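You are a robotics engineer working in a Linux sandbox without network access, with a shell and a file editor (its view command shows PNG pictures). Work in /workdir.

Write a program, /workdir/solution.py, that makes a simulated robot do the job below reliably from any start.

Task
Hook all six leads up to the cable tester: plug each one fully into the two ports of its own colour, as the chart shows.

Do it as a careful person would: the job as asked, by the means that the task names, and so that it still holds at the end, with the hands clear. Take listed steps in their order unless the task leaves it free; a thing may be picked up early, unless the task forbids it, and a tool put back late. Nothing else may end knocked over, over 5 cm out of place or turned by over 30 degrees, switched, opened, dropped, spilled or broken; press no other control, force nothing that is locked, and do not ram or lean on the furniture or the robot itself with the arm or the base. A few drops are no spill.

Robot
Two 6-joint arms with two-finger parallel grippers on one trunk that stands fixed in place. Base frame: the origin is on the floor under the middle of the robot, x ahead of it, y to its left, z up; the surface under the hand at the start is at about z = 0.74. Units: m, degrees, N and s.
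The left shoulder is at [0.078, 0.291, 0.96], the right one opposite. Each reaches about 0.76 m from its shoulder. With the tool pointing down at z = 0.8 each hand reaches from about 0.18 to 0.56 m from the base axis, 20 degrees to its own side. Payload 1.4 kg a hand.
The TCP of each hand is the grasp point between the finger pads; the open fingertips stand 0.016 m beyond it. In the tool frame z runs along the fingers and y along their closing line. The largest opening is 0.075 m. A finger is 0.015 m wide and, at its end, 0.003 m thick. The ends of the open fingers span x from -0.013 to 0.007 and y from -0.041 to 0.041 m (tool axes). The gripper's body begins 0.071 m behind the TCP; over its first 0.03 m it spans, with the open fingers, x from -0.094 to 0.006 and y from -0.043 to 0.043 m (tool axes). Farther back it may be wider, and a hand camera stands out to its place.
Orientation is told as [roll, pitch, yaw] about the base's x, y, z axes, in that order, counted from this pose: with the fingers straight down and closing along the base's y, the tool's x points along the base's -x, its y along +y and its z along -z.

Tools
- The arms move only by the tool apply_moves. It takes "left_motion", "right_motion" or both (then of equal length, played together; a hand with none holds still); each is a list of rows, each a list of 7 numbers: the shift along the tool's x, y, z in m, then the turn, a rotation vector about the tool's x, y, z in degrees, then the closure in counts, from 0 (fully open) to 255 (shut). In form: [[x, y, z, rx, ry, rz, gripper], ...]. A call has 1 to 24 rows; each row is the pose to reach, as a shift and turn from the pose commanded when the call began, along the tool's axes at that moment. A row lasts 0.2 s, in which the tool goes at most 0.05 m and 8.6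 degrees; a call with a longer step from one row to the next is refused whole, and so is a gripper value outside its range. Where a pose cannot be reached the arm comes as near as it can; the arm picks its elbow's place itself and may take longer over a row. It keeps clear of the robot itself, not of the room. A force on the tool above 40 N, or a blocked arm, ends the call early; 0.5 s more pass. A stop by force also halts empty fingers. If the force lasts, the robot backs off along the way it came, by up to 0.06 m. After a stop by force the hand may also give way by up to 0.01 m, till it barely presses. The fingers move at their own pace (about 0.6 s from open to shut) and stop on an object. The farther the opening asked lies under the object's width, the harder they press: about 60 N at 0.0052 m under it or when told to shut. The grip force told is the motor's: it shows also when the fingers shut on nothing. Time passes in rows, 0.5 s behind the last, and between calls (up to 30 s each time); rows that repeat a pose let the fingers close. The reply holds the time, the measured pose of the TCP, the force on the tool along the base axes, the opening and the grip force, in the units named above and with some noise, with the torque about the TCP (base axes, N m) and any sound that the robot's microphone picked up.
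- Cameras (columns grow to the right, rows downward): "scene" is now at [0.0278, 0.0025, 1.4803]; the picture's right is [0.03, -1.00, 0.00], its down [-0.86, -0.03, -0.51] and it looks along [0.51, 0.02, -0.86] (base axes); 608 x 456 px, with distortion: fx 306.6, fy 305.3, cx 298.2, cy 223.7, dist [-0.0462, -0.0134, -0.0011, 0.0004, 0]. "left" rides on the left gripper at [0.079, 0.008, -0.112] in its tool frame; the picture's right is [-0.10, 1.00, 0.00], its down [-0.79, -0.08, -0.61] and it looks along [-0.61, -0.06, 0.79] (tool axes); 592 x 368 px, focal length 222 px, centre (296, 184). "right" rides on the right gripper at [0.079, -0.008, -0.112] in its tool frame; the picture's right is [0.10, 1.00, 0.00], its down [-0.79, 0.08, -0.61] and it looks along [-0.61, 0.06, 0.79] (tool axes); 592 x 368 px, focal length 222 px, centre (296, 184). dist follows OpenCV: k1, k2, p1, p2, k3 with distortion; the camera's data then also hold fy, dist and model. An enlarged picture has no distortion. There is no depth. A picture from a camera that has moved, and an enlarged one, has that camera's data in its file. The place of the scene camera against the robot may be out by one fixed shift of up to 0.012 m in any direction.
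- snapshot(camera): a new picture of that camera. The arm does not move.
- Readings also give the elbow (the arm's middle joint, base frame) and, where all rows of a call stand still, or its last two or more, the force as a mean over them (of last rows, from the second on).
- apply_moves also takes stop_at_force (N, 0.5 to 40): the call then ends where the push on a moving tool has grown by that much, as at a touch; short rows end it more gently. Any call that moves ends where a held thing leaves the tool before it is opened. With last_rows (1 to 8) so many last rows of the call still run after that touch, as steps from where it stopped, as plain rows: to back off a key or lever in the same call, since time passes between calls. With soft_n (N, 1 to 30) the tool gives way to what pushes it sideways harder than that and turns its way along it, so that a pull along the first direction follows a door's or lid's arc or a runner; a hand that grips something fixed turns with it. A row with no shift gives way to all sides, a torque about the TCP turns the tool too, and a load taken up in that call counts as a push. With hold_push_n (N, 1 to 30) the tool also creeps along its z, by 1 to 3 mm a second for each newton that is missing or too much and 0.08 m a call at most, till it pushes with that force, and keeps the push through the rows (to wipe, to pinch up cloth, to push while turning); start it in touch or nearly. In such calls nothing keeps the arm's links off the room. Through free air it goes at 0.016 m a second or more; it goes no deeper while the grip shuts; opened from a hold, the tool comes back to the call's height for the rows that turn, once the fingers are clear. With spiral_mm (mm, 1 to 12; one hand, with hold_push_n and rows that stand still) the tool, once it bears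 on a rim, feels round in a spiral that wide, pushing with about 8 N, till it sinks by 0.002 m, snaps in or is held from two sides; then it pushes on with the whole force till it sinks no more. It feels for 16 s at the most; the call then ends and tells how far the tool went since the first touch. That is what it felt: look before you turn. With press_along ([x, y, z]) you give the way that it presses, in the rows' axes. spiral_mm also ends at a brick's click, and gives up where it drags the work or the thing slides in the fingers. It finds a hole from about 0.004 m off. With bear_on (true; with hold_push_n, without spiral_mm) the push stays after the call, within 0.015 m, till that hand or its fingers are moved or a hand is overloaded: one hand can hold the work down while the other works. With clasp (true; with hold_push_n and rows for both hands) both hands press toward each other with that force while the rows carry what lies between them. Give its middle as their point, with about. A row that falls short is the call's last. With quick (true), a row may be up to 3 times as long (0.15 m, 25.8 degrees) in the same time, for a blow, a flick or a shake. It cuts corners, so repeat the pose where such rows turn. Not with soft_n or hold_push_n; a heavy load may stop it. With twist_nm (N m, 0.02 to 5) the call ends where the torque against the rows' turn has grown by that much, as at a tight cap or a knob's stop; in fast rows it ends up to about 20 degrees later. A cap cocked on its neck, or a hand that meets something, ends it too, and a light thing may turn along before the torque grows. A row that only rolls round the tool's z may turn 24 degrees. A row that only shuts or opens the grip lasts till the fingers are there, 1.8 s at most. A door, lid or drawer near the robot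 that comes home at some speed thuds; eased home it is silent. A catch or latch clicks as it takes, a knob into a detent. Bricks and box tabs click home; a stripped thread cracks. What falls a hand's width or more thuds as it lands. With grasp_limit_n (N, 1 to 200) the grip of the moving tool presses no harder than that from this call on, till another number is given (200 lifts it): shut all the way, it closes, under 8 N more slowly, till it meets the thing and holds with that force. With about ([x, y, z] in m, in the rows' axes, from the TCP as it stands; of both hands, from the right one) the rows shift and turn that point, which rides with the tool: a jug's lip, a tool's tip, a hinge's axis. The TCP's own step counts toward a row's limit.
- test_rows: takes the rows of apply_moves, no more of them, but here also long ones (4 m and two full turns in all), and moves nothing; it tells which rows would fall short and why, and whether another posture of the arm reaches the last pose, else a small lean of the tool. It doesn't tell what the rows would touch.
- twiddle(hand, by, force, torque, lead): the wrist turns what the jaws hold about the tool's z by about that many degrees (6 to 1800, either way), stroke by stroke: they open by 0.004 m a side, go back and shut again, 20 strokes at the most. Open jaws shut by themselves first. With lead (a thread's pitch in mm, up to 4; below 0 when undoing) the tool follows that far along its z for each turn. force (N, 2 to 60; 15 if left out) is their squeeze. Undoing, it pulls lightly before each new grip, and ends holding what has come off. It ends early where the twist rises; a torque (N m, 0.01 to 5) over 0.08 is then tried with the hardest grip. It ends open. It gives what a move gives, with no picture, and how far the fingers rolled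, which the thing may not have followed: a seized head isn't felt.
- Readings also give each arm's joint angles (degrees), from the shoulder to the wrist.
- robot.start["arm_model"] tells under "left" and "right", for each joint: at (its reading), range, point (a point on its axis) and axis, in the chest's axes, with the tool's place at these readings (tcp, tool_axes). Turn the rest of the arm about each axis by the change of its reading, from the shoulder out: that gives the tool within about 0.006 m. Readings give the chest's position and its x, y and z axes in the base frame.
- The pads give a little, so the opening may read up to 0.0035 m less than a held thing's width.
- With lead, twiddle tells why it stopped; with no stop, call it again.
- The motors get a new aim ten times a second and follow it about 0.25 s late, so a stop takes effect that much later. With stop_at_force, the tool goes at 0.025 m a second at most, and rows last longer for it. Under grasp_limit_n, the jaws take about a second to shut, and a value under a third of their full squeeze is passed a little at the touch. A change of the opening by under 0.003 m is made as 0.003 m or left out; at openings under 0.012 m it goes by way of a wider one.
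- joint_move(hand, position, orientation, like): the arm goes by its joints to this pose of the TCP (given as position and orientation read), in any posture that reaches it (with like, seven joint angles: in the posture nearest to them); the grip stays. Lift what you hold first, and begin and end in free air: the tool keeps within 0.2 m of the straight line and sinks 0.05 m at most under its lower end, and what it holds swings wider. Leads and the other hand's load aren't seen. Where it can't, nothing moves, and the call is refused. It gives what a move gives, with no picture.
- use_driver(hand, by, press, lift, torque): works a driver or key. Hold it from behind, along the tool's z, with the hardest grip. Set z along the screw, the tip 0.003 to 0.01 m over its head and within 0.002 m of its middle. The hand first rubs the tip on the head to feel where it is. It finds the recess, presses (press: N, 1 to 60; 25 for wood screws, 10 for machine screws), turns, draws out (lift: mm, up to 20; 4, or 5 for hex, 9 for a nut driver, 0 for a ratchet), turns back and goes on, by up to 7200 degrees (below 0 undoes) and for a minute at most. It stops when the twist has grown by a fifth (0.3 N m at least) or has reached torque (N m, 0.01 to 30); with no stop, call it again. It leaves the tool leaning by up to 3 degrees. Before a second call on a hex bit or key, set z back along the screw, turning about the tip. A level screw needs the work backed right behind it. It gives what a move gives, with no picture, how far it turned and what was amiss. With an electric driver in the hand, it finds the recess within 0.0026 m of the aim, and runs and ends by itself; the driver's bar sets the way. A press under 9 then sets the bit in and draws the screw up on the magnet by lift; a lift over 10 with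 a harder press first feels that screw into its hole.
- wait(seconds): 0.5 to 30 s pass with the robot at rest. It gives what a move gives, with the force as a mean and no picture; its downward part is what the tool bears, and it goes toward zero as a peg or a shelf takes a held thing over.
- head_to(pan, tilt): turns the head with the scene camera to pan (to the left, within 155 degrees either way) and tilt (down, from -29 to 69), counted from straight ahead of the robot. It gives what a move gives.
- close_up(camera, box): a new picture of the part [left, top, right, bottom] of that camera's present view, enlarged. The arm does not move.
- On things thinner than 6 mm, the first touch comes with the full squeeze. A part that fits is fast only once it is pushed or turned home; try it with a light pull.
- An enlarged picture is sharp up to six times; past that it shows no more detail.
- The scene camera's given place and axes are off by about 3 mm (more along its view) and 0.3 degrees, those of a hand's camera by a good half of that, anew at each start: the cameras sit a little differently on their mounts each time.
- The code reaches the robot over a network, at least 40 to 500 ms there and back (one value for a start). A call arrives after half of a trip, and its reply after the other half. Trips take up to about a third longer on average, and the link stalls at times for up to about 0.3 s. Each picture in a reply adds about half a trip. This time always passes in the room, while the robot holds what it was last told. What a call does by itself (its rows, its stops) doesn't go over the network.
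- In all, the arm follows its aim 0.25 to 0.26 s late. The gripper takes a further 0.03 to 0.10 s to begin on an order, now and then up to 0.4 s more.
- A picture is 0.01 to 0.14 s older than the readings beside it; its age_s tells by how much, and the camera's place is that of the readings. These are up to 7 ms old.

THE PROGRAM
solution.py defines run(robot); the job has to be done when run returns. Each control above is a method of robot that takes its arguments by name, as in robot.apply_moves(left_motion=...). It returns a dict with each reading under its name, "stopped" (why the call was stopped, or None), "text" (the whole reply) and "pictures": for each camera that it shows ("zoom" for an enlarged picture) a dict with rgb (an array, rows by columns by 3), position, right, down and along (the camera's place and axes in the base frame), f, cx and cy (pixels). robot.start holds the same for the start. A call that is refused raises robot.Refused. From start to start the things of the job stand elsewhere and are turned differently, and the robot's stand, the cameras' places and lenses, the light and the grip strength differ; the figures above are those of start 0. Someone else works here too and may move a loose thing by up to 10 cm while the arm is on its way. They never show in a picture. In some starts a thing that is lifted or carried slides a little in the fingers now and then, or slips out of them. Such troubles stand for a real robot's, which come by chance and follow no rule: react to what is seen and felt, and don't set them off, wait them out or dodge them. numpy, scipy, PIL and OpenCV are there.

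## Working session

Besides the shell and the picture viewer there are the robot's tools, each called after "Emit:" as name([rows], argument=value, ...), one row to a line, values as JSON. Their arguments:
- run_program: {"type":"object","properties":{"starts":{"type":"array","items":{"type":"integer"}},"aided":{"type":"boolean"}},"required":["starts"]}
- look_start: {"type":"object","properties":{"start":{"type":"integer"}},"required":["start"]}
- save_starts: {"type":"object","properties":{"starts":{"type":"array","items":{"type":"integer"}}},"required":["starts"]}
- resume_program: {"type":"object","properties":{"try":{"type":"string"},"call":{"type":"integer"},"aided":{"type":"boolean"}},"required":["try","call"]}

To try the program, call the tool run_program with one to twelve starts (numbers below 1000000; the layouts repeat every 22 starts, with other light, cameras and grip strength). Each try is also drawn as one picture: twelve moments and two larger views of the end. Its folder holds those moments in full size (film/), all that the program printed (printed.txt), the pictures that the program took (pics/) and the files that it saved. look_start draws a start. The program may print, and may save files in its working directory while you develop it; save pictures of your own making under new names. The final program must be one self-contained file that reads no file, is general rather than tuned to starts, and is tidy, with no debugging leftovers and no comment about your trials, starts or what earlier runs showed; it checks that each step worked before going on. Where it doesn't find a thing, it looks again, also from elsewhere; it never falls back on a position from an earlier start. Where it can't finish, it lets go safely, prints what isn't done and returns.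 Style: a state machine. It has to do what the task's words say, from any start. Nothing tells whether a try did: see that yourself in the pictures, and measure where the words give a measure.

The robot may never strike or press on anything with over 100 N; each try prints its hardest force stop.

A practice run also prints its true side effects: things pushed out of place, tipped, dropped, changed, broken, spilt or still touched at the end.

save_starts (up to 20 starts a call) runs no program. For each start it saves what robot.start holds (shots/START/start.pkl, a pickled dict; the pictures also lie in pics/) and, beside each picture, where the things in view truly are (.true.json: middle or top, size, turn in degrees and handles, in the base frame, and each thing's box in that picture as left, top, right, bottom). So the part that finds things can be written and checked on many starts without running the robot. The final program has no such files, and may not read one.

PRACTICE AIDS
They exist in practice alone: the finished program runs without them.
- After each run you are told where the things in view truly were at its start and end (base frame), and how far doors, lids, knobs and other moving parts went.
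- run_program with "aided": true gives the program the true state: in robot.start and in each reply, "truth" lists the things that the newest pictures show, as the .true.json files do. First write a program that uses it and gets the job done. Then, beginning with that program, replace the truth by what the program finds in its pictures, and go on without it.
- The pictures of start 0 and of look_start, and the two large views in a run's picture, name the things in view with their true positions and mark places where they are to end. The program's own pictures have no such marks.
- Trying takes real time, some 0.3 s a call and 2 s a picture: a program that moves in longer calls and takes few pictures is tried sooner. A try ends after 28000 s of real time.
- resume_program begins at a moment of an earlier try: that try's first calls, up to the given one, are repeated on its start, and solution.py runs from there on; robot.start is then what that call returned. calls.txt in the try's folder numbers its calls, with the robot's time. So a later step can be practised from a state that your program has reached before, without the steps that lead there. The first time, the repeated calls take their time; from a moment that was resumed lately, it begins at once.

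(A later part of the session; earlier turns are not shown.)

View /workdir/v/ends_041.png

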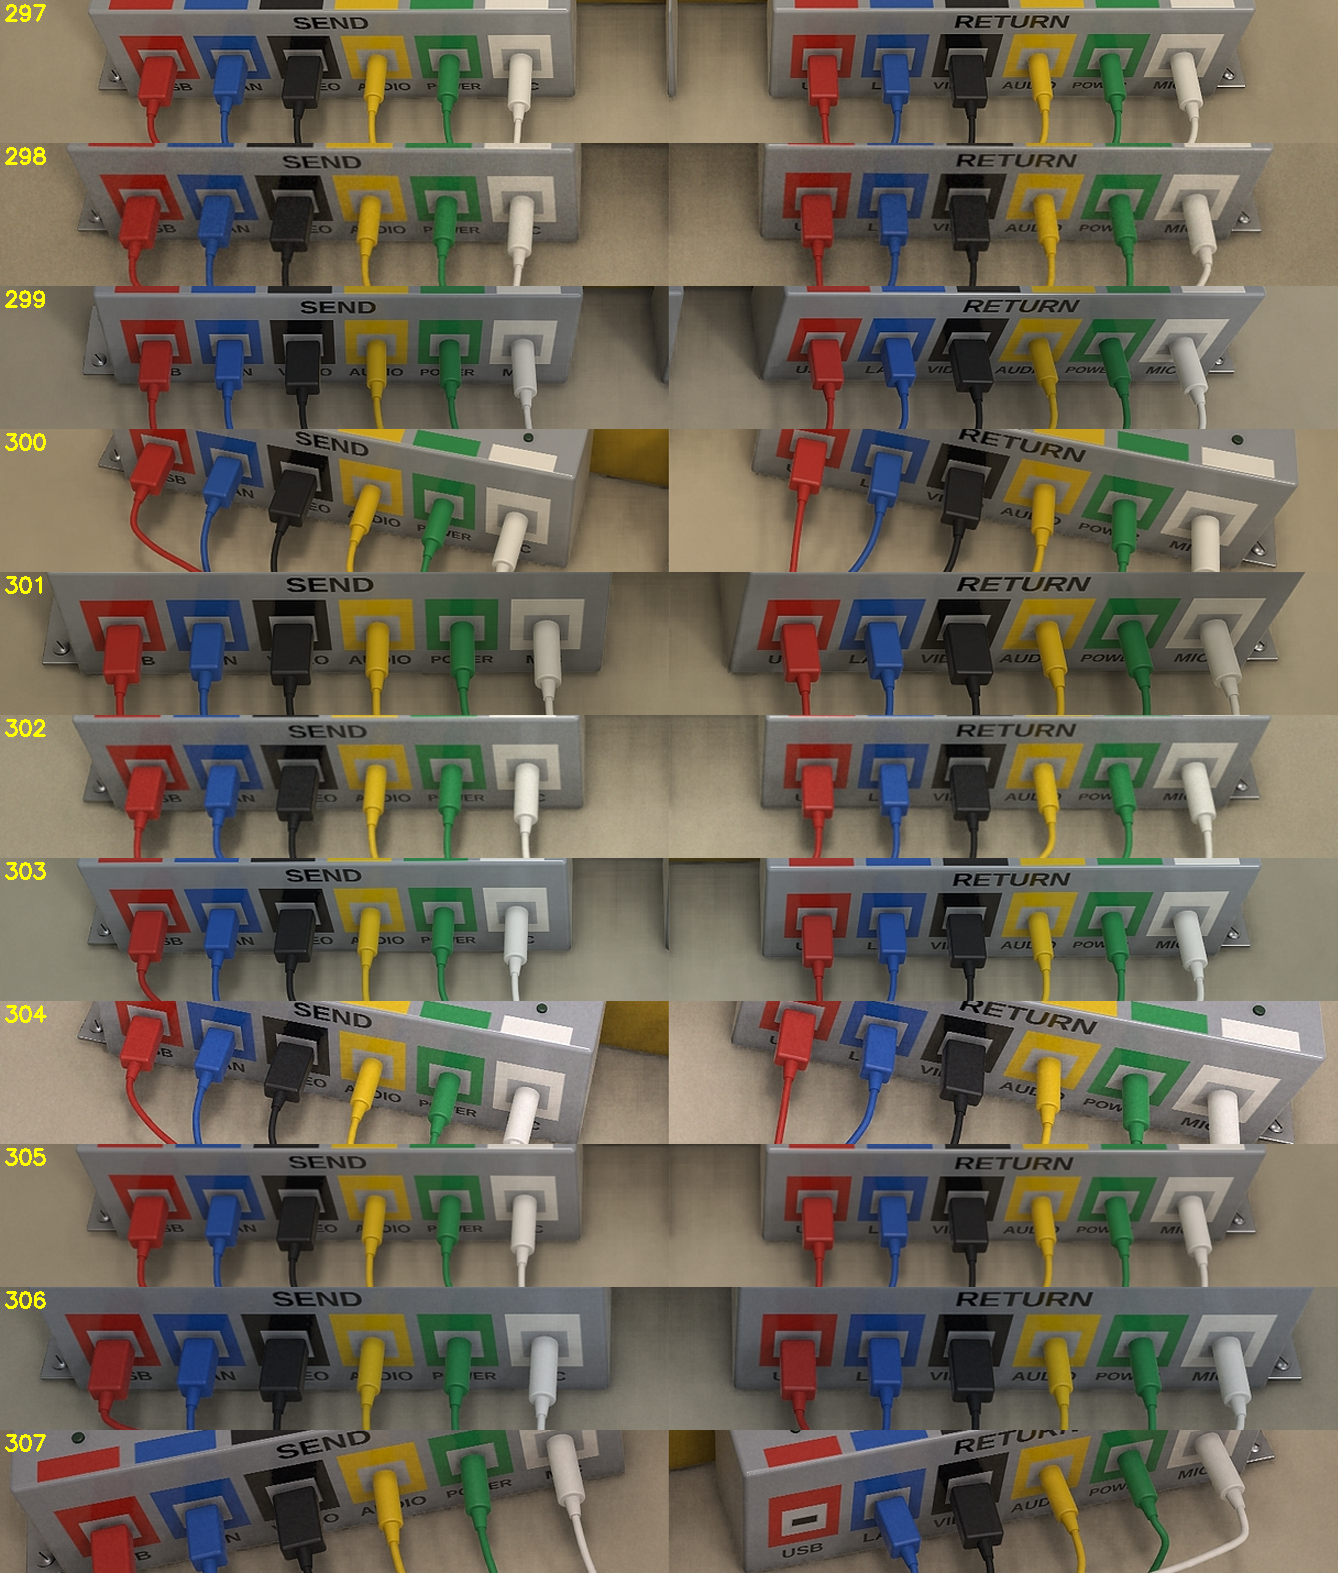

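```bash
cd /workdir && python3 -m py_compile solution.py && echo compiles; grep -nE "^(import|from) " solution.py; echo '--- file access / truth / debug'; grep -nE "\bopen\(|pickle|imwrite|imread|np\.(load|save)|truth|\.true|DEBUG|debug|TODO|XXX" solution.py; echo '--- mentions of trials'; grep -niE "start [0-9]+|run [0-9]{2,}|trial|earlier run|layout" solution.py; echo '--- prints'; grep -n "print(" solution.py; echo '--- head'; sed -n 1,25p solution.py; echo '--- tail'; tail -40 solution.py; for d in runs/040_* runs/041_*; do echo "$d: $(tr '\n' ' ' < $d/printed.txt | cut -c1-140)"; done
```

```text
compiles
9:import copy
11:import cv2
12:import numpy as np
13:from scipy.optimize import lsq_linear
14:from scipy.spatial.transform import Rotation
--- file access / truth / debug
--- mentions of trials
1163:class Layout:
1274:    def __init__(self, layout, arms, setbacks):
1275:        self.layout, self.arms, self.setbacks = layout, arms, setbacks
1278:        layout, ends = self.layout, self.layout.ends.values()
1280:        peels = {end.colour: self.peel(end) for end in ends if end.outward > 0 and end.mate_name in layout.ends
1292:        return peels < 3 and (stubborn or self.layout.lies_askew(end) or self.layout.needs_unlinking(end))
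1296:        mate = self.layout.ends.get(end.mate_name)
1301:        layout, mate = self.layout, self.layout.ends.get(end.mate_name)
1304:            return (cost + 1 + 6 * abs(PORTS[end.mate_name][1]) + 1.5 * layout.is_pinned(end)
1305:                    + 0.2 * layout.covered_by(end) + 0.5 * stuck)
1316:        return self.layout.clearance(pinch, opening) > 3 * MM and arm.reaches(pinch)
1328:        if end.plug is None or self.tries_at(end, end.point) > 1 or end.hindrance(self.layout.others(end)) > 0.8:
1330:        return [grip for grip in self.grips(end.place, end.opening) if not self.layout.jams(end, end.place, grip[1])]
1336:        return ((arm, stance) for stance in PLUGGING_STANCES if not self.layout.jams(end, place, stance)
1351:        for other in self.layout.ends.values():
1359:        mate = self.layout.ends.get(end.mate_name)
1393:        turn = end.outward * np.clip(beyond, 0, 40) * (end.mate_name in self.layout.seated)
1398:        spots, others = self.resting_spots(end), self.layout.others(end)
1404:        for crossing in self.layout.table.crossings(end.colour, end.cable, set(COLOURS) - {end.colour})[:1]:
1406:        costs += [1.5 * self.layout.passes_loose_plugs(end, point) for point in points]
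1451:        ends = first, self.layout.ends[first.mate_name]
1452:        others, takes = self.layout.others(first, but=[first.mate_name]), []
1472:        crossed = ramp(-end.room_inside(places[:, :2, 3]), -0.03, 0.0) * (end.mate_name in self.layout.seated)
1473:        return (1.5 * hindrance(places, end.opening + 0.015, end.nose, self.layout.others(end)) + 0.8 * crossed
1478:        others, lengths, choices = self.layout.others(end), np.arange(12) * 0.01, []
1479:        loose = self.layout.others(end, but=self.layout.seated)
1481:        if end.plug is not None and not self.layout.is_roofed(end):
1503:                                if way == "tug" or not self.layout.jams(end, place, grip[1])]
1544:        self.layout = self.move = self.arm = self.end = None
1586:        self.layout = Layout(self.head.survey(wide=self.fruitless_looks > 0), set(self.seated))
1592:        return Planner(self.layout, self.arms, self.setbacks)
1621:                self.layout, self.in_doubt = Layout(self.layout.table, self.seated - {name}), True
1666:            guess = shifted(end.plug, self.layout.table.along_sight(middle, height) - middle)
1745:        rise = 0.2 if self.layout.passes_loose_plugs(self.end, target[:2, 3]) else 0.05
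1753:        if not (self.bring_to(shifted(spot, HOVER * UP), self.layout.retreat(self.end)) and self.holding()):
1777:        arrived = self.bring_to(self.gauging_pose(), self.layout.retreat(self.end))
1794:        if self.layout.clearance(home, self.end.kind.width) < 3 * MM or not arm.joints_for(home)[1]:
1925:            if self.layout.clearance(below, self.move.opening) > 3 * MM and arm.reaches(below):
--- prints
1953:        print("Not fully plugged in: " + ", ".join(missing) if missing else "All six leads are hooked up.")
--- head
"""Hooks six leads up to a cable tester, each into the two ports of its own colour.

The job runs as a state machine (class Job). The scene camera finds the tester and maps the leads on the
table, and a planner picks the next move: to plug an end in, or first to get it clear of the other leads.
A hand takes the plug, measures with its own camera how it holds it and where the port is, lines it up and
pushes it home till it snaps in. At the end every plug is looked at and, if it stands off, pushed home again.
"""

import copy

import cv2
import numpy as np
from scipy.optimize import lsq_linear
from scipy.spatial.transform import Rotation

MM = 0.001
UP = np.array([0.0, 0.0, 1.0])


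# --------------------------------------------------------------------------
# Poses (4 x 4 matrices)
# --------------------------------------------------------------------------

def rot(vector):
    """Rotation matrix of a rotation vector in radians."""
--- tail
        return self.failed(self.set_down) if self.move and self.refusals < REFUSAL_LIMIT else self.report

    def set_down(self):
        """Lowers whatever the fingers still hold to the table."""
        arm = self.arm
        if arm.opening == 0 and arm.reading("gripper_width") > 0.5 * MM:
            below = at_height(arm.pinch, 2 * GRASP_HEIGHT)
            if self.layout.clearance(below, self.move.opening) > 3 * MM and arm.reaches(below):
                arm.move(shifted(below, HOVER * UP), pace=0.02)
            else:
                below = self.move.place @ self.move.stance
                self.bring_to(shifted(below, HOVER * UP), 0.0)
            arm.lower(below)
        return self.let_go

    def let_go(self):
        arm = self.arm
        arm.move(arm.pinch)
        arm.grip(max(arm.reading("gripper_width") + 9 * MM, 14 * MM))
        return self.clear

    def clear(self):
        arm = self.arm
        start = arm.pinch
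        arm.move(shifted(start @ pose([-4 * MM, 0, 0]), 0.05 * UP),
                 at_height(shifted(start, [-0.03, 0, 0]), 0.17), pace=0.025)
        arm.park()
        return self.survey

    def give_up(self):
        self.measure_gaps()
        return self.report

    def report(self):
        missing = [" ".join(name) for name in PORTS if name not in self.seated or self.gaps.get(name, 0) > FLUSH_GAP]
        print("Not fully plugged in: " + ", ".join(missing) if missing else "All six leads are hooked up.")


def run(robot):
    Job(robot).run()
runs/040_start286: All six leads are hooked up. 
runs/040_start287: All six leads are hooked up. 
runs/040_start288: All six leads are hooked up. 
runs/040_start289: All six leads are hooked up. 
runs/040_start290: All six leads are hooked up. 
runs/040_start291: All six leads are hooked up. 
runs/040_start292: All six leads are hooked up. 
runs/040_start293: All six leads are hooked up. 
runs/040_start294: All six leads are hooked up. 
runs/040_start295: All six leads are hooked up. 
runs/040_start296: All six leads are hooked up. 
runs/041_start297: All six leads are hooked up. 
runs/041_start298: All six leads are hooked up. 
runs/041_start299: All six leads are hooked up. 
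runs/041_start300: All six leads are hooked up. 
runs/041_start301: All six leads are hooked up. 
runs/041_start302: All six leads are hooked up. 
runs/041_start303: All six leads are hooked up. 
runs/041_start304: All six leads are hooked up. 
runs/041_start305: All six leads are hooked up. 
runs/041_start306: All six leads are hooked up. 
runs/041_start307: Not fully plugged in: red SEND, red RETURN, black RETURN 
```

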